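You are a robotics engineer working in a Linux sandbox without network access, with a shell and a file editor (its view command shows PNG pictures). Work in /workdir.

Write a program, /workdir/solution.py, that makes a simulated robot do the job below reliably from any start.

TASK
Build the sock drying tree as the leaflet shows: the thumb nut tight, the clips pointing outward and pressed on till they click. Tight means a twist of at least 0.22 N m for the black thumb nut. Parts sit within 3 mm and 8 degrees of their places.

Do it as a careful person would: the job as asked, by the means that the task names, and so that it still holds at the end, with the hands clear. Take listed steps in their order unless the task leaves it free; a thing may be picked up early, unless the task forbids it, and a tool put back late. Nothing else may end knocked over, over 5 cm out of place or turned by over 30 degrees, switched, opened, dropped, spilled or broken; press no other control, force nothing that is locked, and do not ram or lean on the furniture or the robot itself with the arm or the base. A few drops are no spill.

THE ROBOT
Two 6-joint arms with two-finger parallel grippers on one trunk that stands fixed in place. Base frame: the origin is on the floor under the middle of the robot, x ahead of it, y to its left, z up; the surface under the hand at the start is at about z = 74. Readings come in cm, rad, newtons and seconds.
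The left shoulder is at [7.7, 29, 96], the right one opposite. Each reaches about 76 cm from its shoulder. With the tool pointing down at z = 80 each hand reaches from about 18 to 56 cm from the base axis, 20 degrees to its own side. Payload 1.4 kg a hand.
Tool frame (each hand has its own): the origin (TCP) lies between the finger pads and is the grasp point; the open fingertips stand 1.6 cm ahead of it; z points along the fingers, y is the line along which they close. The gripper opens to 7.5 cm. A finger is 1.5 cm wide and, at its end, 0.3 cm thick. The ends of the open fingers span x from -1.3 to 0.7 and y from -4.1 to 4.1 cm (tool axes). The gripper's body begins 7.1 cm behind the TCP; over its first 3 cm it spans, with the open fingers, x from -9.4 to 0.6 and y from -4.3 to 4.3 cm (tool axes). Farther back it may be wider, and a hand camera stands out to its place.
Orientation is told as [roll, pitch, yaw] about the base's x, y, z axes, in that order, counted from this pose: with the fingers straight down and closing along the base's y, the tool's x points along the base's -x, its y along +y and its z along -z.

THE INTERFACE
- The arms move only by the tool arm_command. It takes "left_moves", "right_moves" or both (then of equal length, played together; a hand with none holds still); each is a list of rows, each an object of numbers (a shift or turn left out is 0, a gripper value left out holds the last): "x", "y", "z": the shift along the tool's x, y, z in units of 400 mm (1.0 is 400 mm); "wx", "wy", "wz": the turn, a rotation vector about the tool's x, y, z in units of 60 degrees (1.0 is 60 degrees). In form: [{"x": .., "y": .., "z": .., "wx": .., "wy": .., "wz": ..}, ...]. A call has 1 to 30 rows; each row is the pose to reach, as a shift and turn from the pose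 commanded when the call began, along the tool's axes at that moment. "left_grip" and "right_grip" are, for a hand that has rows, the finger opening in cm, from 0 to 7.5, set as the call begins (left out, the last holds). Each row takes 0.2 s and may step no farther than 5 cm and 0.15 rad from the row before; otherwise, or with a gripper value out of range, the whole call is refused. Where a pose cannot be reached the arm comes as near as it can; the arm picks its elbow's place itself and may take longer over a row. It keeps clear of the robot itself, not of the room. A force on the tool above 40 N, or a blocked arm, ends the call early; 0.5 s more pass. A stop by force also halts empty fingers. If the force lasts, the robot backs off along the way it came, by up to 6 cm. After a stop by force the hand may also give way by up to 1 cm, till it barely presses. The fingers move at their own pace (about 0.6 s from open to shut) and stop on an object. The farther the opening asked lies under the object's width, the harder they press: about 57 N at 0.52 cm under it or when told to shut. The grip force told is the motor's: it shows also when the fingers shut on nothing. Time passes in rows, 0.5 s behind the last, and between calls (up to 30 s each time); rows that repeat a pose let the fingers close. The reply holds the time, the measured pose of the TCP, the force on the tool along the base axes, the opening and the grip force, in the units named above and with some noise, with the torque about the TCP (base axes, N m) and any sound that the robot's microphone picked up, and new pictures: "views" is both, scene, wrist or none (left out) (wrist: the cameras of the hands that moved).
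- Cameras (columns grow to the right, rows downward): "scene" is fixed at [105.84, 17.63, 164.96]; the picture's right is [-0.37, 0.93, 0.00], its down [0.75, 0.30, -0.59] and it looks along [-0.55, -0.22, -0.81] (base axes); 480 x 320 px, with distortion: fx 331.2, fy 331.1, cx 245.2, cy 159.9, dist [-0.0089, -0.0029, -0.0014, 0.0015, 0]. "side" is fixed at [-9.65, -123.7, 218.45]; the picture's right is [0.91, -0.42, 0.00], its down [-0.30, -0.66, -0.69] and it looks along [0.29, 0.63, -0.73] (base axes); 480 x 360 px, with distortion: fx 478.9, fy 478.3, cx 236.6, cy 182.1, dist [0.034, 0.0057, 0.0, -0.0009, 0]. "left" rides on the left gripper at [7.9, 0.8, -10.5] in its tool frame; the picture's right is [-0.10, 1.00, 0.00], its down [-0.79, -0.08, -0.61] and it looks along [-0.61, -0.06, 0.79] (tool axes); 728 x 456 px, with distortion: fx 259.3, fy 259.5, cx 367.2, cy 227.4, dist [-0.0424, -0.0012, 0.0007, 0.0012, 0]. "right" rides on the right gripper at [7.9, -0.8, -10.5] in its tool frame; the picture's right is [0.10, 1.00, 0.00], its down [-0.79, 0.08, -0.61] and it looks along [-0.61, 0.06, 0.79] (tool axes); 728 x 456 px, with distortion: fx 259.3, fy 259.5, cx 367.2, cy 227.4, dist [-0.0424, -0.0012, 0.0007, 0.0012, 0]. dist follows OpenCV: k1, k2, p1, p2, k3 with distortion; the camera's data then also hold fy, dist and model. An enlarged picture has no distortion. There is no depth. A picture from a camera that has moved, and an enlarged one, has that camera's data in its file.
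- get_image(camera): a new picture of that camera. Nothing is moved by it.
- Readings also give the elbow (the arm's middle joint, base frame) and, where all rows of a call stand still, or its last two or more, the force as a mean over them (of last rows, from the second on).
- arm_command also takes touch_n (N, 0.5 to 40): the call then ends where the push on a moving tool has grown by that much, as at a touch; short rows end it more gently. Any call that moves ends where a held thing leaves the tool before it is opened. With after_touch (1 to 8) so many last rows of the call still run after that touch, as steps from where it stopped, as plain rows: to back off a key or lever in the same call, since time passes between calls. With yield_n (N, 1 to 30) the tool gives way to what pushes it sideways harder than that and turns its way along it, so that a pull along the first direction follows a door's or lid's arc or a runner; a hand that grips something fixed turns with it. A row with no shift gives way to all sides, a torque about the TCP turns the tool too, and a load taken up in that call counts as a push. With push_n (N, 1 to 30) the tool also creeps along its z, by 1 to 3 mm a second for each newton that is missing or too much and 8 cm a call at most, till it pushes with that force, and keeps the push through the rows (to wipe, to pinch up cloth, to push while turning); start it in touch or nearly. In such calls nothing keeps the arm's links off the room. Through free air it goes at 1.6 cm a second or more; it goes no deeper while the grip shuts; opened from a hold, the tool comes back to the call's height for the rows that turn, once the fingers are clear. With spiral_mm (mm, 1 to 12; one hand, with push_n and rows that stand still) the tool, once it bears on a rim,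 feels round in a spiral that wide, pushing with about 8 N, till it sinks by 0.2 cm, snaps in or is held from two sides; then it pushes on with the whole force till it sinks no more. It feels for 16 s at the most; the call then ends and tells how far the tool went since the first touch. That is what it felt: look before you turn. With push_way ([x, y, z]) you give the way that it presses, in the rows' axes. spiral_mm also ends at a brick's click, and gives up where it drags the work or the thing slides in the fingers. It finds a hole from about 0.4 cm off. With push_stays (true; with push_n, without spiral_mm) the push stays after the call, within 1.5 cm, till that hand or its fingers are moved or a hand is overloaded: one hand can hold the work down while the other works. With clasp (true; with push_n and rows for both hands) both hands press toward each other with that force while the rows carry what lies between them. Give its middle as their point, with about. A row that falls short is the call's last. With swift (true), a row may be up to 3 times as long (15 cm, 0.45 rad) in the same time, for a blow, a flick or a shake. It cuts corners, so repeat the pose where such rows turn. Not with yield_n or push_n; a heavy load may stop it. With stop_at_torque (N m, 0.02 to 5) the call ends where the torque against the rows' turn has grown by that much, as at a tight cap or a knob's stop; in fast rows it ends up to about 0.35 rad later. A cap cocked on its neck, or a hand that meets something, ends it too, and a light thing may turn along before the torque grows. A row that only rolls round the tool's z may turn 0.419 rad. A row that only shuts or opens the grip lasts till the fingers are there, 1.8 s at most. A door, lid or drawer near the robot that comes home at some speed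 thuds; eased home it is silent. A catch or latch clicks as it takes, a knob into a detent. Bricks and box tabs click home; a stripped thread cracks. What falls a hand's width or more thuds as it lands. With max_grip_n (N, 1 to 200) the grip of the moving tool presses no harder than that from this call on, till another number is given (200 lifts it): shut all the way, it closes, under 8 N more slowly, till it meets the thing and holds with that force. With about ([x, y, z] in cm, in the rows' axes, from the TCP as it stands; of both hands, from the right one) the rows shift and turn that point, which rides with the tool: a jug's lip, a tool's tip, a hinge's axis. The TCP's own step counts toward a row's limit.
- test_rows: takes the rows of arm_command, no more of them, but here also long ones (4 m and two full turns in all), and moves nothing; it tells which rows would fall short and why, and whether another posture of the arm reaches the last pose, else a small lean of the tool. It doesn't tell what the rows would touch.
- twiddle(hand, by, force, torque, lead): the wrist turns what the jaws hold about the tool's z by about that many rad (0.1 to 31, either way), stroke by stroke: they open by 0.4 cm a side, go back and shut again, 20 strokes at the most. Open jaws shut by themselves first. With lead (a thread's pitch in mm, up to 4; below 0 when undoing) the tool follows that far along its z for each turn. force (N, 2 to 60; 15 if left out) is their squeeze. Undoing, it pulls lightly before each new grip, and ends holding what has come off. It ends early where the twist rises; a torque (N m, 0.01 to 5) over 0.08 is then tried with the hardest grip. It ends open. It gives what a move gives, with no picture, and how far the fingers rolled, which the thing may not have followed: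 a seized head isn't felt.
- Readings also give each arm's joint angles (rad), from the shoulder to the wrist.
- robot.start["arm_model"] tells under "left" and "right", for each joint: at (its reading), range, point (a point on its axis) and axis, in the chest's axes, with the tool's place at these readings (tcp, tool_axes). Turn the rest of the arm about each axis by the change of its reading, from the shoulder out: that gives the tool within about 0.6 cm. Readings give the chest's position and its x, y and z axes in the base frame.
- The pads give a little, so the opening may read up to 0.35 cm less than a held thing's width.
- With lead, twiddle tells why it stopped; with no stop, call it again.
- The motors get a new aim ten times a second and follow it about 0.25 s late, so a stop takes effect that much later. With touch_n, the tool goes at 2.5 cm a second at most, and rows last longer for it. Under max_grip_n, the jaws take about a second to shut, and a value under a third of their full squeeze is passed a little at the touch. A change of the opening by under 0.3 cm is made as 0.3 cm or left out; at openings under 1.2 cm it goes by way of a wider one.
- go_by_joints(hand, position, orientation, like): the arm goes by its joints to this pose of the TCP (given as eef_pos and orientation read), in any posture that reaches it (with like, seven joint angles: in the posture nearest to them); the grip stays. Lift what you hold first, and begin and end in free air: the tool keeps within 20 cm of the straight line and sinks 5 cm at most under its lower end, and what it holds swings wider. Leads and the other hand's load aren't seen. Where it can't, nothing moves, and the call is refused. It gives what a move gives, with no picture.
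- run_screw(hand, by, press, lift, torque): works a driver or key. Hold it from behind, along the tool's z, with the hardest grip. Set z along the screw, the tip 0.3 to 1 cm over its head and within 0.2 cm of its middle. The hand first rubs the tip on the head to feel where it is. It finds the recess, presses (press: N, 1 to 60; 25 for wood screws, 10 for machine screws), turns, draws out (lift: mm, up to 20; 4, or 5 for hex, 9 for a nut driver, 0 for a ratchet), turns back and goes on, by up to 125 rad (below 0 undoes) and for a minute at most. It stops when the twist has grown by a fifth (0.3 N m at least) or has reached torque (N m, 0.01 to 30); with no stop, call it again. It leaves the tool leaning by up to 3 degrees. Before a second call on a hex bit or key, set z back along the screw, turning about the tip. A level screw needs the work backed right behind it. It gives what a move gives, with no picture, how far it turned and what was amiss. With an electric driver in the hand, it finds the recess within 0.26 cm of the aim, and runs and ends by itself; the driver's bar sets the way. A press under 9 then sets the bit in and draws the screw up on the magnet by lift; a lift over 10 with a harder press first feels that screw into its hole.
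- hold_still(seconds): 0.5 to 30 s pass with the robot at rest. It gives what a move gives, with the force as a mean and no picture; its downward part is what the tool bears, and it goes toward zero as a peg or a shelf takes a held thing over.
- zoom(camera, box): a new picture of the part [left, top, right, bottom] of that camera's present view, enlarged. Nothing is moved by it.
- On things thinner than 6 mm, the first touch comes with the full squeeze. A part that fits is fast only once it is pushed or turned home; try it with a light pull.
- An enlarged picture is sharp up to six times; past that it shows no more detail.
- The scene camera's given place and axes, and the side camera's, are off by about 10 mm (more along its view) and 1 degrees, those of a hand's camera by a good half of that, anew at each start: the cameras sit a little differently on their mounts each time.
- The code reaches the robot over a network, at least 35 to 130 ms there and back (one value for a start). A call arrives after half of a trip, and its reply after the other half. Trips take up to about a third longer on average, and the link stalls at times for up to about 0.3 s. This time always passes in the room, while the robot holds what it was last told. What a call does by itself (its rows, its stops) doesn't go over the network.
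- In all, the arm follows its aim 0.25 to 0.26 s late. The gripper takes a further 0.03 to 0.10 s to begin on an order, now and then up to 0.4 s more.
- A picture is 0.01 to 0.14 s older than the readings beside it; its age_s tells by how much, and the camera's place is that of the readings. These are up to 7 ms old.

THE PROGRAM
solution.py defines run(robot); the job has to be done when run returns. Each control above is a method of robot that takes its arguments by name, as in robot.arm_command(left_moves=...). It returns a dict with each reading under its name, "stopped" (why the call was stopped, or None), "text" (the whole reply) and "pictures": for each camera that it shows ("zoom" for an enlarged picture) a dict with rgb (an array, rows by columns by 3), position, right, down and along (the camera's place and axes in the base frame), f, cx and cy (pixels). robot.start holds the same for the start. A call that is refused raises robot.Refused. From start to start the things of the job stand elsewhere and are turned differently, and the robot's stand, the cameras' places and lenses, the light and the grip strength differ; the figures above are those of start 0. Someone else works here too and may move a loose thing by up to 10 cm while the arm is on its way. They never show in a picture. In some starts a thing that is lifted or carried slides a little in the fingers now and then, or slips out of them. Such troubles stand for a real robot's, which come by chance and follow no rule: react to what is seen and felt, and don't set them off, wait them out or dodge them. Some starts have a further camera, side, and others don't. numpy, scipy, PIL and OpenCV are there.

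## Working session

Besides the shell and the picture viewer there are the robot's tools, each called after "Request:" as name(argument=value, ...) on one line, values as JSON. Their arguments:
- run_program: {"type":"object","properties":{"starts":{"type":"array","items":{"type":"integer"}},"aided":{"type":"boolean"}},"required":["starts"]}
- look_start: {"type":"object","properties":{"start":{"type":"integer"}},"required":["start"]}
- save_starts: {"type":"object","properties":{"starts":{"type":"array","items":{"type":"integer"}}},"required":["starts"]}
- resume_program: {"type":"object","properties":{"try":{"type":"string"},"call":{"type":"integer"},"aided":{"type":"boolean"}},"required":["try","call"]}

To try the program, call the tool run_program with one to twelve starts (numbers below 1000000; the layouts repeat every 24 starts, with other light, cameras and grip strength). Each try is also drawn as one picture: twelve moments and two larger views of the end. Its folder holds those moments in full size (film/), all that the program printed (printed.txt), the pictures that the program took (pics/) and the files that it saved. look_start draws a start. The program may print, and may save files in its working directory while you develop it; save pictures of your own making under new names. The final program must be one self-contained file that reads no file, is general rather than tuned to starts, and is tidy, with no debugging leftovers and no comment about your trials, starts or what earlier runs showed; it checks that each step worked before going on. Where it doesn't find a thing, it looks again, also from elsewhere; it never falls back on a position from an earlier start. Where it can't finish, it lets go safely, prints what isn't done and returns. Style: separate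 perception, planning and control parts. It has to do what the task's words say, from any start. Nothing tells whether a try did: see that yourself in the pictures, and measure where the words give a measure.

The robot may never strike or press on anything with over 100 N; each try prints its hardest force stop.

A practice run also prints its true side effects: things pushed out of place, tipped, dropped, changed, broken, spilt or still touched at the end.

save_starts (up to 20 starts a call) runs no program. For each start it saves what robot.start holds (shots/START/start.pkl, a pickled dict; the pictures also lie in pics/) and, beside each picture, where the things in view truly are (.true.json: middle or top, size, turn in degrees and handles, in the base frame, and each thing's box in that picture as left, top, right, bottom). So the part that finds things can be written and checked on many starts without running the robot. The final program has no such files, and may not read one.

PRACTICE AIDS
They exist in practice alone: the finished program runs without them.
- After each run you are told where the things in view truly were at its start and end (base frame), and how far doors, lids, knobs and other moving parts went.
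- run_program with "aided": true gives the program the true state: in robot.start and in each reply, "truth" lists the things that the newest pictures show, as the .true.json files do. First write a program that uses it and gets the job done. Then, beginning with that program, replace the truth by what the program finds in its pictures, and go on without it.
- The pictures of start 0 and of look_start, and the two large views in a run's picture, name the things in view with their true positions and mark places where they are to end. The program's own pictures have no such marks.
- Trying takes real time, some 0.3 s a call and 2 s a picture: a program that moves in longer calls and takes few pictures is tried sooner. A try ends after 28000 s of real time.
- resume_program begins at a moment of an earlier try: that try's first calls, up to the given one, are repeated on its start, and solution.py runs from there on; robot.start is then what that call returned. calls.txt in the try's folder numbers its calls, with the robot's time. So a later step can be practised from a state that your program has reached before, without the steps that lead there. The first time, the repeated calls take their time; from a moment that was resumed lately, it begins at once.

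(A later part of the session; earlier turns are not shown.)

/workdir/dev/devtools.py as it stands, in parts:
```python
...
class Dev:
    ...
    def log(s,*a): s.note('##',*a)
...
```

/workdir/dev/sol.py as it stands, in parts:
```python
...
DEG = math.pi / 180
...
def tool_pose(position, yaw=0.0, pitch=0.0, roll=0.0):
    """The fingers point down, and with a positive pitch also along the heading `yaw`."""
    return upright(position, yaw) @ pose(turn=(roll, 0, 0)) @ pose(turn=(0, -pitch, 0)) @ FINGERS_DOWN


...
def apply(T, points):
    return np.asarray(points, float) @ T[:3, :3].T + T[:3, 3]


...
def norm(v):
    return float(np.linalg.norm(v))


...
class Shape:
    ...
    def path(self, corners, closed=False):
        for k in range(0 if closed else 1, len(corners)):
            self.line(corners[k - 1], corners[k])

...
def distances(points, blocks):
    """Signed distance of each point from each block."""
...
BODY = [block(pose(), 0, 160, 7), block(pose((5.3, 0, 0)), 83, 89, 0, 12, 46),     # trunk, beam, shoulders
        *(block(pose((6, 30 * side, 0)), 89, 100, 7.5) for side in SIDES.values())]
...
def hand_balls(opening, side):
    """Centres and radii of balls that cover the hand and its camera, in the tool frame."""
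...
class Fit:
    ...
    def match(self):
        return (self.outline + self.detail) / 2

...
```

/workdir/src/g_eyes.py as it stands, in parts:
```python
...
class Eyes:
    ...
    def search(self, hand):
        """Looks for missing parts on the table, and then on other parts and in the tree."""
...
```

View /workdir/v.png

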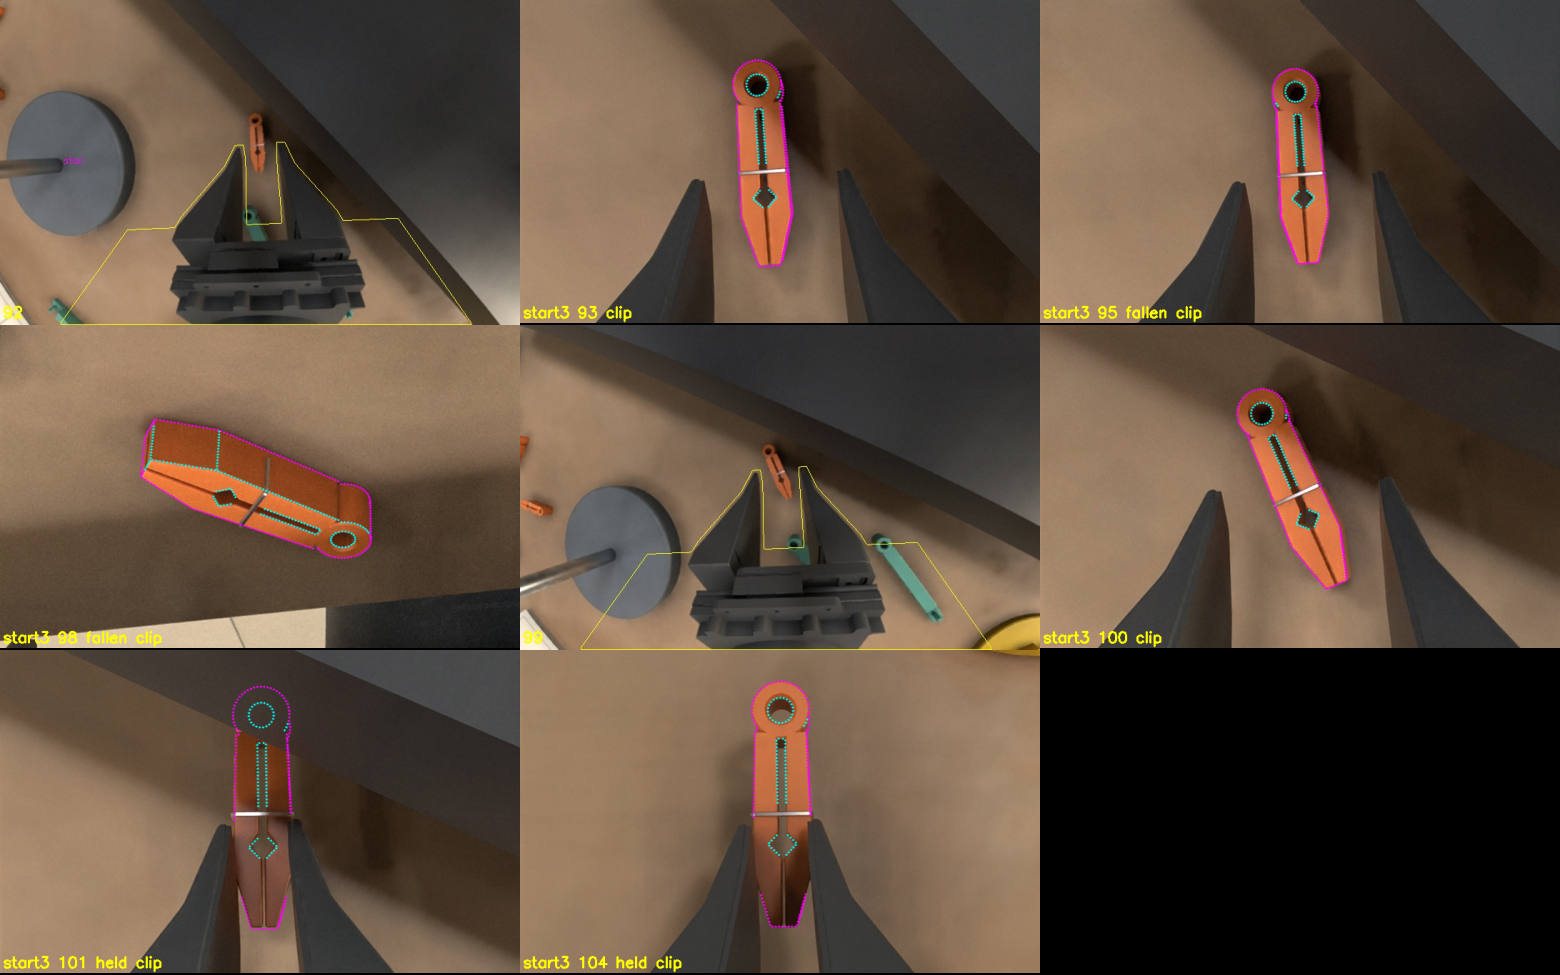

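```bash
cd /workdir && cat > /tmp/t.py <<'E'
import sys; sys.path.insert(0,'/workdir/dev')
from sol import *
np.set_printoptions(precision=2,suppress=True)
for yaw in (24,27):
  for pitch in (34,37,40,43,46):
    T=tool_pose((20.85,7.02,76.75),(yaw+180)*DEG,pitch*DEG)
    b=hand_balls(3.4,1); c=apply(T,b[:,:3]); d=distances(c,BODY).min(-1)-b[:,3]
    print(yaw,pitch,d.min().round(2),b[d.argmin()],c[d.argmin()])
E
python3 /tmp/t.py; grep -n "^16[6-9]\|^17[0-3]" runs/031_start3/calls.txt | cut -c1-250; python3 - <<'E'
import re,glob,numpy as np
seq=[]
for f in glob.glob('/workdir/runs/028_*/dbg/log.txt')+glob.glob('/workdir/runs/031_*/dbg/log.txt'):
    last=-9; 
    for l in open(f):
        m=re.match(r'\s*(\d+) settle \[([^\]]*)\]',l)
        if m:
            n=int(m[1]); v=np.array(m[2].split(),float)
            if n!=last+1: seq.append((f[14:27],n,[]))
            seq[-1][2].append(v); last=n
first=np.array([np.linalg.norm(s[2][0]) for s in seq]); print(len(seq),np.percentile(first,[50,90,99,99.7,100]))
for s in seq:
    if len(s[2])>=3 or np.linalg.norm(s[2][0])>4: print(s[0],s[1],[v.round(1).tolist() for v in s[2]])
E
```

```text
24 34 -1.4 [-8.1 -3.2 -8.4  1.8] [17.7   9.12 88.24]
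24 37 -0.84 [-8.1 -3.2 -8.4  1.8] [18.26  9.37 88.33]
24 40 -0.29 [-8.1 -3.2 -8.4  1.8] [18.81  9.62 88.39]
24 43 0.27 [-8.1 -3.2 -8.4  1.8] [19.37  9.86 88.42]
24 46 0.83 [-8.1 -3.2 -8.4  1.8] [19.93 10.11 88.41]
27 34 -1.5 [-8.1 -3.2 -8.4  1.8] [17.6   8.96 88.24]
27 37 -0.96 [-8.1 -3.2 -8.4  1.8] [18.14  9.23 88.33]
27 40 -0.42 [-8.1 -3.2 -8.4  1.8] [18.68  9.51 88.39]
27 43 0.12 [-8.1 -3.2 -8.4  1.8] [19.22  9.78 88.42]
27 46 0.67 [-8.1 -3.2 -8.4  1.8] [19.77 10.06 88.41]
166:166 246.8 s arm_command
167:167 248.7 s arm_command
168:168 254.9 s arm_command
169:169 261.2 s arm_command
170:170 267.4 s arm_command
171:171 273.7 s arm_command
172:172 274.9 s arm_command
173:173 276.6 s arm_command
748 [1.62957044 3.33624933 5.28173368 6.11079874 9.00336604]
028_start23/d 211 [[-1.1, -1.0, -4.0], [-0.5, 0.7, -0.7]]
028_start23/d 221 [[1.4, 0.1, 0.7], [1.0, 0.0, 0.9], [0.8, 0.4, 0.4]]
028_start23/d 230 [[-0.7, -1.2, -1.4], [-1.1, 0.2, 0.2], [1.4, 1.2, 0.9], [0.6, 1.4, 0.4]]
028_start14/d 196 [[-0.0, 0.4, 2.4], [0.2, 1.0, 1.9], [1.5, -0.4, 3.2], [0.5, -0.1, 2.7]]
028_start14/d 287 [[-1.5, -0.0, -1.2], [2.7, 0.6, 1.1], [0.6, 0.0, 0.6]]
028_start14/d 355 [[-2.5, -0.3, -2.7], [0.8, -0.5, 2.4], [0.8, -0.3, 2.2], [1.0, 0.2, 0.0]]
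028_start14/d 367 [[-0.3, -0.9, 2.8], [0.2, 0.1, -3.6], [-1.5, 1.1, -2.6], [-0.6, 0.4, -3.6]]
028_start14/d 442 [[0.6, -0.3, 3.3], [1.4, -0.8, 2.6], [-2.6, -0.5, -5.5], [-1.9, -0.3, -4.7]]
028_start14/d 461 [[1.6, 0.2, 2.4], [2.4, 0.4, 3.1], [0.1, 0.4, -0.7]]
028_start14/d 472 [[-0.7, -1.2, 0.9], [0.8, 0.3, 1.6], [0.1, 0.4, -0.4]]
028_start14/d 519 [[1.5, -1.5, 2.6], [-0.8, -0.2, -2.1], [-0.0, -0.6, 0.6]]
028_start14/d 538 [[-3.0, 0.4, -3.9], [2.3, 0.1, 0.9], [-0.6, -0.5, 0.2]]
028_start14/d 585 [[1.6, 0.7, -0.8], [-0.4, -1.2, -2.1], [-1.1, 0.2, -1.0], [0.4, 0.1, 0.9]]
028_start14/d 858 [[-1.3, -0.2, -0.9], [1.7, -0.7, 1.2], [-0.1, 0.3, 0.0]]
028_start14/d 871 [[-0.9, -0.5, -0.6], [0.2, 1.0, 0.5], [0.2, -0.2, 0.5]]
028_start14/d 1008 [[-1.2, 0.4, -1.4], [1.0, 0.4, 1.2], [-0.3, 0.6, -0.3]]
028_start14/d 1026 [[-0.1, 0.2, -2.8], [0.5, 0.9, 2.2], [-0.1, 0.4, -0.9]]
028_start14/d 1054 [[-1.8, -0.6, -3.3], [-0.6, -1.0, -2.1], [-0.5, 0.8, -0.1]]
028_start14/d 1082 [[-0.7, 0.8, 1.6], [0.9, 0.3, 3.4], [-0.3, 0.1, -2.7], [0.6, 0.6, 1.5]]
028_start17/d 278 [[-1.3, -0.5, -0.7], [1.2, 0.8, 0.9], [0.6, -0.3, 0.5]]
028_start17/d 289 [[1.0, -0.0, 3.4], [0.2, 1.1, 0.3], [0.8, -0.2, 1.1], [1.1, -1.1, -0.6]]
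028_start17/d 319 [[-1.7, -0.5, -1.3], [1.2, -0.3, 0.5], [1.2, 0.0, 2.7], [0.8, 0.4, 1.9]]
028_start17/d 405 [[-1.9, -0.3, -1.5], [1.7, -0.2, 1.8], [1.3, 0.6, 2.9], [0.5, 0.9, 1.5]]
028_start17/d 434 [[-2.2, -0.1, -2.3], [1.6, -0.5, 1.2], [2.0, -0.1, 2.1], [-0.8, 0.3, -0.5]]
028_start17/d 464 [[-1.2, 1.3, -1.5], [1.0, -1.3, 0.3], [0.9, -0.4, 0.6]]
028_start17/d 492 [[-1.2, 1.0, -1.7], [1.3, -0.4, 1.6], [1.5, -0.6, 2.2], [-0.1, 0.6, 0.4]]
028_start17/d 776 [[-2.1, 0.9, -1.6], [-1.2, 0.4, -0.4], [1.6, 0.3, 0.5], [-0.5, -0.1, 0.9]]
028_start17/d 789 [[0.1, -1.7, -0.3], [0.8, 0.8, 0.9], [-0.4, -0.4, 0.2]]
028_start17/d 918 [[1.0, 0.7, 2.9], [-1.4, 0.4, -1.9], [0.1, 0.1, 0.2]]
028_start15/d 103 [[-1.6, -3.1, -2.5], [-0.3, -0.9, -1.5], [-0.4, -0.8, -1.4]]
028_start15/d 160 [[-1.4, -0.7, -5.1], [-0.5, 0.6, 0.4]]
028_start15/d 261 [[1.2, -0.0, 2.0], [0.6, -1.1, 2.0], [0.8, -0.5, -1.2], [-0.2, 0.7, -3.3]]
028_start15/d 295 [[-2.1, 1.2, -0.8], [1.8, 0.1, 2.0], [1.4, -0.4, 0.0], [-0.1, -0.2, -0.1]]
028_start15/d 325 [[-1.6, 0.2, -1.7], [0.7, -0.6, 1.5], [1.2, -0.1, 0.4], [0.7, -0.5, -0.4]]
028_start15/d 341 [[0.9, -0.5, 2.3], [1.0, -1.2, 1.4], [0.7, -0.4, -1.6], [-0.0, -0.6, -2.6]]
028_start15/d 362 [[-2.8, 1.1, -2.2], [1.1, -0.5, 0.8], [1.3, -0.3, 1.3], [2.0, -1.2, 1.3]]
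028_start15/d 403 [[-0.2, -1.5, -0.2], [-0.6, 0.6, -4.4], [0.2, -0.6, 4.9], [0.9, -0.3, -2.1]]
028_start15/d 438 [[1.7, -1.0, 0.0], [-1.1, -0.9, 2.5], [0.3, -1.6, 2.6], [0.3, -0.4, 0.8]]
028_start15/d 502 [[-1.8, 0.2, -1.2], [0.8, -1.0, -0.0], [0.1, -0.1, 0.2]]
028_start15/d 638 [[-0.8, -1.0, -1.1], [0.2, 0.9, -1.4], [0.2, 0.3, 0.2]]
028_start15/d 873 [[-1.4, 1.2, -1.9], [-1.5, 0.5, -0.1], [1.3, 0.8, 0.1], [0.6, -0.4, 0.2]]
028_start15/d 960 [[-0.9, -1.2, 1.8], [1.1, 1.1, 0.6], [0.8, 0.2, 0.4]]
028_start15/d 986 [[-1.8, -0.7, -0.7], [1.2, 0.5, 0.8], [0.9, 0.8, 0.5], [0.1, -0.5, 0.1]]
028_start15/d 1024 [[-0.7, 1.7, -2.5], [0.1, 0.8, 1.8], [-0.3, 0.8, 0.9]]
028_start15/d 1051 [[1.1, -0.1, -2.1], [-0.7, 0.6, 2.8], [0.1, -0.6, -1.7], [-0.5, -0.5, -2.7]]
028_start15/d 1061 [[0.1, 0.7, 3.0], [2.1, 1.6, 5.4], [-0.8, 0.1, -3.2], [-0.7, -0.9, -5.6]]
028_start15/d 1088 [[0.7, 1.6, 2.1], [2.3, 0.9, 1.7], [0.6, 1.0, 1.8], [1.2, -0.1, 0.4]]
028_start15/d 1108 [[-1.6, -0.5, -0.7], [1.1, -0.6, 0.1], [-0.7, -0.2, 0.2]]
028_start15/d 1119 [[0.5, -0.2, 1.8], [0.4, 0.0, -2.6], [-0.3, -1.1, 3.8], [0.7, 0.6, 0.2]]
028_start16/d 192 [[0.8, 0.2, 1.4], [-1.0, -0.0, -1.0], [0.8, 0.2, 1.8], [-0.2, 0.6, -0.6]]
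028_start16/d 202 [[-0.5, -0.7, -1.7], [0.6, 1.0, 0.5], [0.0, -0.5, 0.8]]
028_start16/d 290 [[-2.9, 0.2, -3.5], [1.4, -0.7, 1.3], [-0.4, 0.1, 2.3], [1.0, 0.2, 1.6]]
028_start16/d 440 [[-1.4, 0.4, -3.5], [-2.6, 0.7, -5.3], [1.9, 0.1, 3.0], [0.9, -0.7, 2.4]]
028_start16/d 452 [[-0.9, 1.1, -0.6], [0.4, -1.5, 2.3], [0.8, -0.2, 0.8]]
028_start16/d 524 [[-1.6, 0.0, -1.1], [1.1, 0.4, 0.9], [1.4, -0.5, 0.2], [1.4, -0.4, 2.0]]
028_start16/d 851 [[-1.4, 0.4, -1.5], [1.3, -0.5, 0.8], [1.3, -0.6, 0.4], [-0.5, 0.8, -0.0]]
028_start16/d 896 [[-0.8, 1.2, 0.5], [1.7, -0.5, 1.3], [0.6, -0.4, -0.1]]
028_start16/d 908 [[-1.2, -0.8, -1.3], [0.5, 0.8, 1.4], [0.6, 0.5, 0.3]]
028_start16/d 950 [[-2.8, 0.4, -2.9], [1.0, -0.0, 1.1]]
028_start16/d 987 [[-1.0, -0.6, -1.5], [1.1, 0.5, 2.1], [-1.1, 0.4, -1.7], [0.3, 0.4, -0.5]]
028_start22/d 104 [[-0.0, 1.4, -0.1], [1.8, -1.5, 1.1], [-0.2, 0.2, 0.1]]
028_start22/d 123 [[0.6, -1.0, -1.0], [1.2, 0.3, 1.3], [-0.8, 0.3, 0.6]]
028_start22/d 141 [[-0.9, -0.8, -0.7], [1.2, -0.1, 1.3], [-1.2, -0.0, -2.2], [-0.8, 0.4, 1.4]]
028_start22/d 273 [[0.8, -0.2, 2.1], [1.0, -0.3, -0.2], [0.2, 1.1, 0.4], [-0.8, 0.0, -2.2]]
028_start22/d 301 [[-2.2, 0.9, -2.0], [-1.1, 0.6, -0.4], [0.4, -1.0, 0.5]]
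028_start22/d 368 [[0.3, -0.3, -2.3], [0.9, 0.8, 0.6], [0.5, 0.5, 0.4]]
028_start18/d 100 [[-0.0, -1.1, -1.6], [-0.8, -1.3, 0.1], [0.2, -0.5, -0.7]]
028_start18/d 136 [[-0.7, -1.3, -4.1], [-2.4, 0.5, -3.9], [-2.2, -0.7, -4.0], [-2.6, -0.7, -3.8]]
028_start18/d 191 [[-0.6, -0.8, -0.8], [0.8, 0.6, 0.6], [-0.1, -0.7, 0.6]]
028_start18/d 239 [[-2.4, -0.7, -2.1], [1.2, -0.1, 1.0], [0.4, 0.3, 0.5]]
028_start18/d 256 [[-3.4, 0.4, -2.7], [-0.2, 0.4, 1.1]]
028_start18/d 266 [[1.4, -1.2, 2.6], [-0.2, 0.3, 2.1], [0.5, 0.5, 0.3]]
028_start18/d 295 [[-1.6, 0.5, -1.2], [1.2, -0.3, 2.4], [0.6, 0.0, 0.9]]
028_start18/d 323 [[-2.6, 2.1, -2.2], [-0.6, -0.2, 0.2]]
028_start18/d 362 [[-0.6, 1.4, -2.2], [0.5, 0.6, 2.5], [-0.4, -0.1, -1.1]]
028_start18/d 382 [[-1.6, -0.1, -0.0], [0.9, -0.8, 1.5], [0.7, 1.0, 0.7], [0.1, -0.9, 0.9]]
028_start18/d 422 [[-1.5, 0.6, -0.3], [-0.6, 0.6, 1.6], [1.2, -0.6, 0.6], [0.7, 0.1, 1.0]]
028_start18/d 451 [[-3.3, 0.8, -5.1], [0.6, -0.9, 1.9], [0.1, -0.6, 2.8], [1.1, -0.8, 2.7]]
028_start18/d 472 [[-1.2, 0.1, -3.3], [1.4, 0.2, 2.2], [0.7, 0.2, 0.9]]
028_start18/d 484 [[0.2, 0.1, 3.2], [1.1, -0.1, 1.0], [-0.2, -0.5, 0.9]]
028_start18/d 503 [[-2.6, -1.5, -4.3], [-0.3, -0.4, 1.0]]
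028_start18/d 959 [[-0.2, -0.5, 3.8], [0.5, -1.4, -2.2], [-0.2, -0.9, 0.8]]
028_start18/d 988 [[-0.4, 1.5, -1.0], [-0.2, 1.2, -0.8], [0.6, -1.1, -0.3], [0.4, -0.3, 0.7]]
028_start18/d 1027 [[-1.1, 2.1, -3.8], [-0.7, 0.5, -0.6]]
028_start18/d 1064 [[-1.5, 1.4, -2.3], [-1.1, 0.6, 0.5], [-0.3, 1.3, -0.7], [-0.0, 0.0, -0.3]]
028_start18/d 1095 [[0.2, 0.3, 4.7], [-0.4, -1.7, -2.4], [-0.2, -1.2, -2.0], [-0.1, 0.1, -0.2]]
028_start8/db 111 [[-0.9, -2.2, -3.7], [0.5, -0.9, -1.8], [-0.0, -0.5, -0.8]]
028_start8/db 249 [[-3.7, 0.6, -4.8], [0.8, -0.5, 1.7], [0.8, -0.5, 0.8]]
028_start8/db 260 [[1.1, -0.0, 2.0], [-0.8, 0.8, -4.4], [0.4, -0.5, 0.6]]
028_start8/db 280 [[-1.8, -1.7, -1.3], [1.1, -1.0, 3.1], [1.9, 0.6, 2.9], [1.9, 0.7, 0.9]]
028_start8/db 313 [[-2.7, 0.2, -1.1], [1.2, 0.3, 1.2], [0.4, -1.2, 0.8], [1.5, 0.4, 0.1]]
028_start8/db 325 [[-0.1, 1.2, 1.2], [0.2, -0.8, 2.2], [0.9, 0.3, 0.3]]
028_start8/db 374 [[-2.0, -0.3, -1.2], [1.1, -0.1, 2.2], [0.4, -0.0, 0.5]]
028_start8/db 385 [[-0.1, 1.1, -0.5], [0.1, -1.0, 1.1], [0.1, -0.7, 0.7]]
028_start8/db 464 [[-2.2, -0.6, -3.7], [-0.2, 1.0, 0.4]]
028_start8/db 474 [[0.8, -0.3, 1.2], [0.7, 0.1, 2.0], [0.1, -0.3, 2.7], [0.2, -0.6, 0.3]]
028_start8/db 519 [[1.2, -0.1, 1.8], [1.0, -0.1, 1.7], [0.2, 0.8, 0.8]]
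028_start8/db 538 [[-2.3, -1.2, -3.4], [1.4, -0.4, 3.2], [0.2, -0.9, 0.3]]
028_start8/db 556 [[0.4, 1.0, 0.3], [-0.3, 0.2, -2.5], [0.2, -1.3, 0.2], [0.2, -0.6, -0.4]]
028_start8/db 769 [[-1.6, 0.4, 1.2], [1.3, 1.1, -0.2], [-0.4, -0.5, -0.7]]
028_start8/db 949 [[-2.2, -0.5, -3.7], [-0.0, 0.7, 0.9]]
028_start8/db 1012 [[0.0, 0.2, 3.4], [0.1, -0.7, 1.8], [-0.6, -0.5, 0.6]]
028_start8/db 1065 [[0.1, -1.0, -0.6], [0.2, -1.2, -0.3], [0.4, 0.7, 1.0]]
028_start19/d 106 [[-3.3, 1.2, -3.4], [-0.2, 0.0, 1.2]]
028_start19/d 204 [[1.9, -0.6, 4.2], [-0.0, 0.0, 1.7]]
028_start19/d 231 [[1.0, 1.0, 2.5], [-0.3, 0.8, 1.0], [0.6, 0.3, 1.4], [0.1, 0.2, -0.9]]
028_start19/d 350 [[0.4, -0.0, 1.8], [1.4, 0.2, 2.6], [0.0, -0.4, -2.6], [0.0, -0.1, 0.7]]
028_start19/d 375 [[-1.8, 0.8, -1.8], [-0.6, -1.3, 0.9], [1.5, -0.4, 1.8], [-1.3, 0.5, -0.8]]
028_start19/d 444 [[0.2, -0.4, 2.3], [-0.1, -0.1, 2.7], [-0.6, 0.0, -1.5]]
028_start19/d 483 [[-1.8, -0.1, -1.9], [2.0, -0.7, 1.6], [2.1, -0.4, 1.6], [-0.4, 0.1, 0.0]]
028_start19/d 535 [[-1.1, -0.7, -0.5], [-1.8, -0.3, -1.4], [-1.7, 0.5, -2.8], [1.7, -1.0, 2.3]]
028_start19/d 554 [[-1.2, -0.0, 2.6], [-0.5, 0.7, -1.4], [0.8, 0.6, -1.3], [0.4, -0.6, 0.9]]
028_start19/d 575 [[-0.8, 1.2, -1.4], [-0.6, 1.4, -0.8], [1.1, -0.5, 1.0], [1.0, -0.1, 0.5]]
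028_start19/d 863 [[-0.0, 1.5, 0.5], [0.4, 1.9, -0.7], [1.1, 0.7, -0.2], [-0.4, -0.7, 1.5]]
028_start19/d 956 [[1.9, -0.5, -0.1], [1.3, 0.0, 0.1], [1.0, 0.7, -0.1], [-0.0, -0.1, 0.6]]
028_start19/d 1000 [[0.5, -0.8, -2.7], [-0.9, -0.6, -0.1], [0.2, -0.0, 2.4], [0.3, 0.4, -0.2]]
028_start19/d 1028 [[1.6, 2.4, 0.2], [1.9, 0.1, 0.1], [1.3, 0.5, -0.1], [1.0, -1.3, 0.1]]
028_start21/d 144 [[-1.3, -0.8, -1.1], [-1.5, 0.1, -0.4], [-0.9, 0.0, -0.3]]
028_start21/d 166 [[-1.1, 3.0, -2.9], [0.2, 0.4, -0.7]]
028_start21/d 209 [[0.6, 0.4, 1.9], [1.0, 1.0, 0.7], [0.6, -0.2, 0.8]]
028_start21/d 255 [[-0.4, -1.1, -1.3], [1.4, 1.2, 0.7], [1.1, 1.0, 0.9], [-0.0, -0.0, -0.4]]
028_start21/d 267 [[0.3, -0.3, 4.4], [0.1, 0.4, -2.1], [-0.4, -0.7, -1.8], [0.2, 0.5, 0.4]]
028_start21/d 305 [[-1.2, -0.3, 3.4], [1.0, -0.4, -0.9], [-0.6, 0.7, -5.7], [0.5, -0.6, 3.2]]
028_start21/d 311 [[-0.2, -0.0, -2.5], [-0.7, 0.6, -1.0], [0.5, -1.0, 4.1], [0.1, -0.5, 1.1]]
028_start21/d 332 [[-1.1, -0.3, -0.5], [-0.9, -0.5, -2.1], [1.8, -0.0, 1.7], [0.1, -0.1, 0.5]]
028_start21/d 344 [[-0.7, 0.2, 1.5], [-0.8, 0.8, -2.6], [0.6, -2.0, 2.8], [-0.6, 0.9, -0.8]]
028_start21/d 390 [[-1.3, 1.5, -0.6], [2.1, -0.8, 0.6], [0.9, -0.4, 0.3]]
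028_start21/d 401 [[-0.4, -1.2, 1.6], [-1.2, 0.9, -2.7], [0.7, -0.2, 0.4]]
028_start21/d 422 [[-0.2, -0.4, -2.6], [1.9, 0.8, 1.4], [0.4, 1.5, 1.2], [-0.2, -0.6, -0.5]]
028_start21/d 470 [[-1.1, 0.7, -0.6], [1.1, -1.0, 0.5], [-0.1, -0.4, -0.4]]
028_start21/d 525 [[-1.3, -0.6, -1.2], [-0.4, -0.7, 3.5], [0.1, 0.6, -1.8], [1.0, -0.4, 0.1]]
028_start21/d 553 [[-0.9, -0.7, -1.5], [0.8, 0.6, 1.9], [0.7, 1.0, 2.9], [0.3, -1.0, 0.9]]
028_start21/d 566 [[-0.6, 0.2, -4.0], [0.6, 0.5, -0.9]]
028_start21/d 855 [[-1.0, -0.9, 0.2], [-0.5, -0.3, -1.8], [-0.3, 0.4, -0.1]]
028_start21/d 954 [[-0.8, 0.8, -1.1], [-0.2, 1.3, 0.8], [0.5, 0.8, 1.3]]
028_start21/d 965 [[-0.3, -0.1, -2.0], [-1.8, -0.6, -4.1], [0.9, -0.4, 4.1], [1.6, -0.0, -0.1]]
028_start21/d 1012 [[-1.6, 0.4, -0.4], [1.5, 0.9, 0.6], [0.4, 0.4, 0.9]]
028_start4/db 134 [[0.2, -1.0, -2.5], [0.7, -1.2, 0.0], [-0.0, -0.4, 0.0]]
028_start4/db 154 [[-1.1, -0.2, -1.7], [-0.3, -1.0, -2.2], [0.0, -0.2, -0.0]]
028_start4/db 200 [[0.8, 1.5, 0.5], [2.4, 1.2, 1.5], [1.1, 0.7, 1.1], [0.8, 0.6, -0.0]]
028_start4/db 214 [[0.7, 2.0, -0.6], [1.4, -0.3, -1.3], [0.2, -0.8, 1.4], [0.4, 1.5, 0.8]]
028_start4/db 382 [[0.8, -1.8, 4.4], [-0.1, -0.1, -0.7]]
028_start4/db 400 [[-2.9, -1.6, -4.7], [-3.0, 0.7, -4.4], [2.3, -0.1, 3.6], [0.6, 0.8, -0.8]]
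028_start4/db 426 [[-1.6, 1.0, -1.9], [0.4, 0.4, 3.3], [1.3, -1.1, 1.5], [1.6, 0.3, 3.1]]
028_start4/db 446 [[-0.8, -0.8, -3.9], [2.8, 0.8, 3.7], [0.6, 0.7, 2.7], [-1.2, -0.7, -2.7]]
028_start4/db 474 [[0.0, -1.1, 4.9], [0.6, -0.5, -3.0], [-0.4, 0.1, -2.8], [-0.3, 1.0, -1.7]]
028_start4/db 495 [[4.9, -2.7, -7.0], [4.8, -3.3, -6.2], [5.4, -3.1, -5.8], [4.3, -2.9, -6.1]]
028_start4/db 516 [[-1.8, 1.5, -0.0], [-2.2, 1.8, -0.1], [-0.1, -0.1, -1.0]]
028_start4/db 555 [[-0.5, -1.2, 0.6], [-0.2, -0.1, -4.5], [-0.2, -0.1, 0.6]]
028_start4/db 648 [[1.9, 2.0, 1.1], [-0.8, -1.3, -0.4], [0.2, 1.4, 0.6]]
028_start4/db 798 [[-0.8, -1.8, -0.2], [1.7, 1.9, 1.8], [0.0, 0.5, 0.9]]
028_start4/db 872 [[0.2, -0.6, -1.6], [2.9, 1.0, 3.2], [1.1, 0.6, -3.1], [0.6, -0.0, 2.0]]
028_start4/db 901 [[-1.6, 1.4, -1.5], [0.6, 1.0, 1.1], [-0.0, -0.7, 0.0]]
028_start4/db 912 [[0.8, 1.6, 0.1], [-0.1, -0.1, -2.0], [0.4, -0.1, 1.3]]
028_start4/db 959 [[-0.6, -0.6, -4.0], [0.4, 1.6, 3.8], [1.1, 0.8, 2.2], [0.7, 0.8, -0.6]]
028_start4/db 986 [[-0.7, 0.5, -3.7], [-1.2, 1.2, -0.3], [1.1, 0.3, -0.1]]
028_start4/db 1005 [[1.2, 1.2, 0.1], [1.0, 0.6, 0.7], [-0.9, -1.3, -0.2], [1.1, 1.6, 0.5]]
028_start4/db 1050 [[0.5, -1.0, 3.9], [-0.0, -0.2, 0.1]]
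028_start13/d 121 [[-0.4, 1.2, -0.4], [-0.3, 1.2, -0.4], [0.6, -0.8, -0.4]]
028_start13/d 189 [[-2.5, 0.9, -4.2], [-0.4, 0.8, 1.2]]
028_start13/d 251 [[0.7, -0.4, 2.5], [0.6, -0.6, 1.7], [0.2, 0.3, 0.2]]
028_start13/d 336 [[-2.9, 0.7, -1.0], [1.0, -0.8, 1.2], [0.3, 0.3, 0.8]]
028_start13/d 420 [[-1.8, -0.5, -3.0], [0.7, 0.5, 1.7], [0.1, -0.4, 1.4]]
028_start13/d 439 [[-2.2, 0.6, -4.0], [-1.0, 1.3, -2.3], [0.9, -1.2, 3.1], [1.9, 0.5, 3.3]]
028_start13/d 451 [[1.5, 0.2, -1.6], [0.1, -0.8, 3.3], [-1.2, 1.8, -4.5], [-0.3, -0.7, 2.2]]
028_start13/d 525 [[-1.2, 0.8, -2.4], [0.6, 1.0, 1.6], [-0.6, -0.2, 1.0]]
028_start13/d 538 [[0.6, -0.0, 2.1], [-0.8, -0.6, -0.5], [1.1, 0.5, 1.5], [-0.5, 0.6, -2.6]]
028_start13/d 796 [[1.2, 0.4, 3.2], [-0.7, -0.8, -0.2], [0.6, 0.0, 0.6]]
028_start13/d 904 [[-1.2, -1.2, -1.4], [2.0, -0.5, 0.8], [-0.2, 1.2, 1.2], [-0.3, 0.0, 0.4]]
028_start13/d 946 [[1.8, -0.5, 3.8], [-1.2, -1.4, -4.7], [-0.4, 0.7, -2.0], [0.4, 1.1, 0.2]]
028_start13/d 973 [[0.1, 1.4, 0.3], [-1.5, 1.5, -1.5], [-1.1, 0.3, 1.3], [1.8, 1.0, 0.3]]
028_start13/d 1013 [[-0.9, 0.7, -0.6], [1.1, 0.5, 1.3], [-0.2, -0.2, -0.5]]
031_start9/db 109 [[-1.0, 1.9, -2.4], [0.8, -1.2, 0.8], [0.5, -1.3, 2.4], [0.1, 1.0, -0.1]]
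031_start9/db 171 [[0.3, -1.2, -0.6], [1.2, 0.5, -0.5], [0.2, 0.9, -0.7]]
031_start9/db 419 [[-1.1, 0.6, -1.8], [1.4, -0.7, 1.6], [0.3, 0.3, 0.6]]
031_start9/db 479 [[-1.8, 0.8, -1.6], [1.2, -1.2, 0.8], [-1.2, 1.1, 0.7], [0.2, -0.2, 1.1]]
031_start9/db 502 [[-0.0, -1.5, -1.1], [1.2, -1.0, 1.3], [1.3, -0.4, 1.4], [1.3, 0.3, 2.7]]
031_start9/db 528 [[-1.5, 0.1, -2.4], [1.3, 0.0, 0.8], [1.3, -0.5, 1.3], [2.2, -0.5, 0.5]]
031_start9/db 556 [[-0.6, 0.7, -2.0], [2.1, 0.2, 0.5], [2.5, 0.5, 1.1], [1.2, -0.4, -0.0]]
031_start5/db 98 [[-0.8, 0.2, -2.0], [1.1, 0.9, 1.8], [2.1, -1.1, 1.3], [0.4, -0.9, 1.2]]
031_start5/db 163 [[-1.1, -0.6, 0.3], [1.7, 0.5, 2.0], [-0.4, 0.2, -0.2]]
031_start5/db 208 [[-1.6, 1.3, -3.0], [-0.1, -1.2, 0.5], [1.3, -2.0, 1.5], [0.3, 0.4, 1.7]]
031_start5/db 233 [[-0.9, 1.3, -3.0], [0.7, -0.7, 2.2], [0.6, -1.1, 1.5], [0.2, -0.2, -0.0]]
031_start5/db 258 [[-1.2, 1.5, -1.4], [0.0, -1.5, 1.6], [1.1, -0.4, 1.6], [0.1, 0.8, -0.4]]
031_start5/db 283 [[-0.9, 1.2, -1.6], [0.8, -0.9, 1.5], [-0.4, -0.6, 1.0]]
031_start5/db 373 [[-1.3, 0.2, -0.9], [1.3, -1.5, 0.4], [-0.1, 0.4, 0.2]]
031_start5/db 414 [[-0.7, 1.9, -3.4], [1.0, -1.4, 2.1], [1.2, -2.2, 4.8], [1.0, -0.5, 0.5]]
031_start5/db 439 [[-1.0, 1.3, -2.2], [1.2, -1.1, 3.2], [1.5, -2.2, 2.7], [-1.4, 2.2, -3.6]]
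031_start5/db 459 [[-1.4, 1.2, -3.3], [-1.4, 0.7, -0.3], [0.6, -0.4, 0.2]]
031_start5/db 521 [[-1.6, 1.9, -2.5], [0.6, 0.4, 2.5], [1.3, -0.3, 0.7], [1.6, -0.7, 2.1]]
031_start5/db 540 [[-3.6, 0.9, -4.4], [0.5, -1.3, 0.8], [-0.1, -0.8, 0.8]]
031_start5/db 565 [[-2.1, 1.7, -2.5], [0.4, -1.6, 1.0], [1.6, -0.6, 0.3], [-0.3, -0.5, -0.1]]
031_start11/d 190 [[-2.9, 1.7, -1.0], [1.9, -0.3, 1.0], [0.8, 0.0, 0.4]]
031_start11/d 257 [[-1.6, 0.1, -0.7], [1.6, -1.7, 1.3], [-0.4, 0.7, -0.4]]
031_start11/d 443 [[-1.8, -0.6, -1.4], [-0.5, -0.6, -2.2], [1.0, 0.7, 2.9], [0.5, -0.5, 1.2]]
031_start11/d 501 [[-3.3, 1.1, -4.6], [0.2, 0.3, -0.1]]
031_start11/d 537 [[0.2, 0.9, -2.9], [1.5, -0.1, 2.5], [0.2, -0.0, 1.4]]
031_start11/d 554 [[-0.6, 1.1, -0.5], [1.4, 0.0, 0.7], [-1.6, 0.1, -0.7], [1.4, -1.2, 2.0]]
031_start1/db 101 [[-0.3, -1.2, -1.2], [0.9, 0.9, 0.2], [0.8, -0.3, 0.4]]
031_start1/db 154 [[-1.5, 0.1, -1.4], [1.3, -0.3, 1.6], [0.8, 0.3, 0.7]]
031_start1/db 508 [[-1.7, 1.0, -0.6], [1.9, 0.0, 1.2], [0.8, -0.3, 0.8]]
031_start7/db 134 [[-1.2, -1.0, -0.9], [1.4, -0.1, 0.6], [1.6, 0.5, -0.0], [-1.1, -0.7, 0.1]]
031_start7/db 191 [[-0.9, 1.0, -1.7], [1.6, -0.3, 1.4], [0.7, -1.1, 1.8], [0.6, -0.6, 1.7]]
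031_start7/db 217 [[-0.8, 0.1, -2.5], [1.9, -0.6, 2.0], [0.2, -0.4, 1.2]]
031_start7/db 237 [[0.3, 0.3, -2.5], [-1.5, -0.0, 0.2], [1.5, -1.0, 2.2], [1.3, -0.5, 1.9]]
031_start7/db 281 [[-1.6, 0.6, -1.8], [0.6, -0.5, 2.0], [1.6, -1.0, 2.5], [-0.0, -0.1, 0.3]]
031_start7/db 332 [[-0.9, 0.3, -1.6], [0.5, -0.3, 2.1], [3.2, -0.5, 3.4], [1.1, -0.5, -0.1]]
031_start7/db 374 [[-0.8, -0.7, -1.3], [1.2, 0.6, 0.6], [0.7, 0.7, 0.3]]
031_start7/db 440 [[-2.6, 0.8, -3.0], [0.8, -0.1, 0.2]]
031_start7/db 543 [[-2.3, 0.9, -3.7], [-0.1, 0.2, -2.2]]
031_start3/db 98 [[-1.7, 0.0, -2.2], [-0.8, -1.3, -2.4], [-0.7, -0.5, -2.3], [-0.7, 0.0, -2.1]]
031_start3/db 168 [[-2.8, 1.6, -7.5], [-1.9, 1.9, -8.4], [-1.7, 1.5, -8.2], [-0.9, 1.2, -8.1]]
031_start3/db 208 [[-0.5, -0.2, 4.0], [3.5, -0.8, 5.8], [0.1, -0.1, 1.5]]
031_start3/db 233 [[-0.9, -0.7, -2.4], [-1.7, -0.6, -1.8], [2.0, 0.4, 3.2], [-0.9, -0.4, -0.3]]
031_start3/db 310 [[-0.4, -1.3, -1.2], [2.0, 0.9, 3.3], [-1.0, -0.5, -0.6]]
031_start3/db 427 [[-0.9, 1.1, -0.4], [1.4, 0.0, 0.6], [1.2, -0.2, 0.2], [-0.3, 0.2, 0.4]]
031_start3/db 468 [[-2.2, -1.1, -4.0], [0.8, 0.2, 2.5], [0.2, -0.1, 1.1]]
031_start3/db 495 [[-1.1, -1.0, -1.4], [0.8, 0.8, 1.4], [-0.1, 0.3, -0.3]]
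```

```bash
cd /workdir && python3 - <<'E'
import re,glob,numpy as np
R=[]
for f in glob.glob('/workdir/runs/02[5-8]_*/dbg/log.txt')+glob.glob('/workdir/runs/031_*/dbg/log.txt'):
    prev=''
    for l in open(f):
        m=re.match(r'\s*(\d+) settle \[([^\]]*)\]',l)
        if m and ' F [' in prev:
            F=np.array(re.search(r' F \[([^\]]*)\]',prev)[1].split(),float); R.append((np.linalg.norm(F),f[14:26],int(m[1]),m[2]))
        prev=l
R.sort(reverse=True); print(len(R),np.percentile([r[0] for r in R],[50,90,99]))
for r in R[:22]: print(round(r[0],1),*r[1:])
E
```

```text
1505 [1.08627805 2.22214358 3.99993037]
13.8 031_start3/d 171 -0.9   1.15 -8.11
12.3 031_start3/d 170 -1.66  1.46 -8.18
8.7 031_start3/d 169 -1.93  1.88 -8.4 
5.4 028_start15/ 1024 -0.67  1.73 -2.48
5.2 028_start16/ 442 1.87 0.09 2.98
5.2 031_start3/d 168 -2.77  1.61 -7.51
5.1 028_start13/ 509 0.03 0.53 1.69
5.1 028_start15/ 403 -0.15 -1.53 -0.24
4.7 028_start13/ 454 -0.31 -0.73  2.15
4.6 028_start13/ 319 -0.41  0.01  0.51
4.3 031_start3/d 100 -0.69 -0.47 -2.27
4.2 028_start4/d 959 -0.57 -0.65 -3.97
4.2 028_start21/ 308  0.5  -0.61  3.24
4.2 028_start18/ 137 -2.39  0.48 -3.94
4.0 028_start21/ 314  0.14 -0.47  1.09
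4.0 028_start22/ 276 -0.84  0.05 -2.16
3.8 028_start15/ 1053  0.14 -0.62 -1.7 
3.8 028_start19/ 1003  0.27  0.45 -0.15
3.8 031_start9/d 440  0.01  0.51 -0.3 
3.7 028_start13/ 441  0.87 -1.22  3.1 
3.7 028_start18/ 1095 0.24 0.32 4.7 
3.7 028_start18/ 139 -2.55 -0.71 -3.78
```

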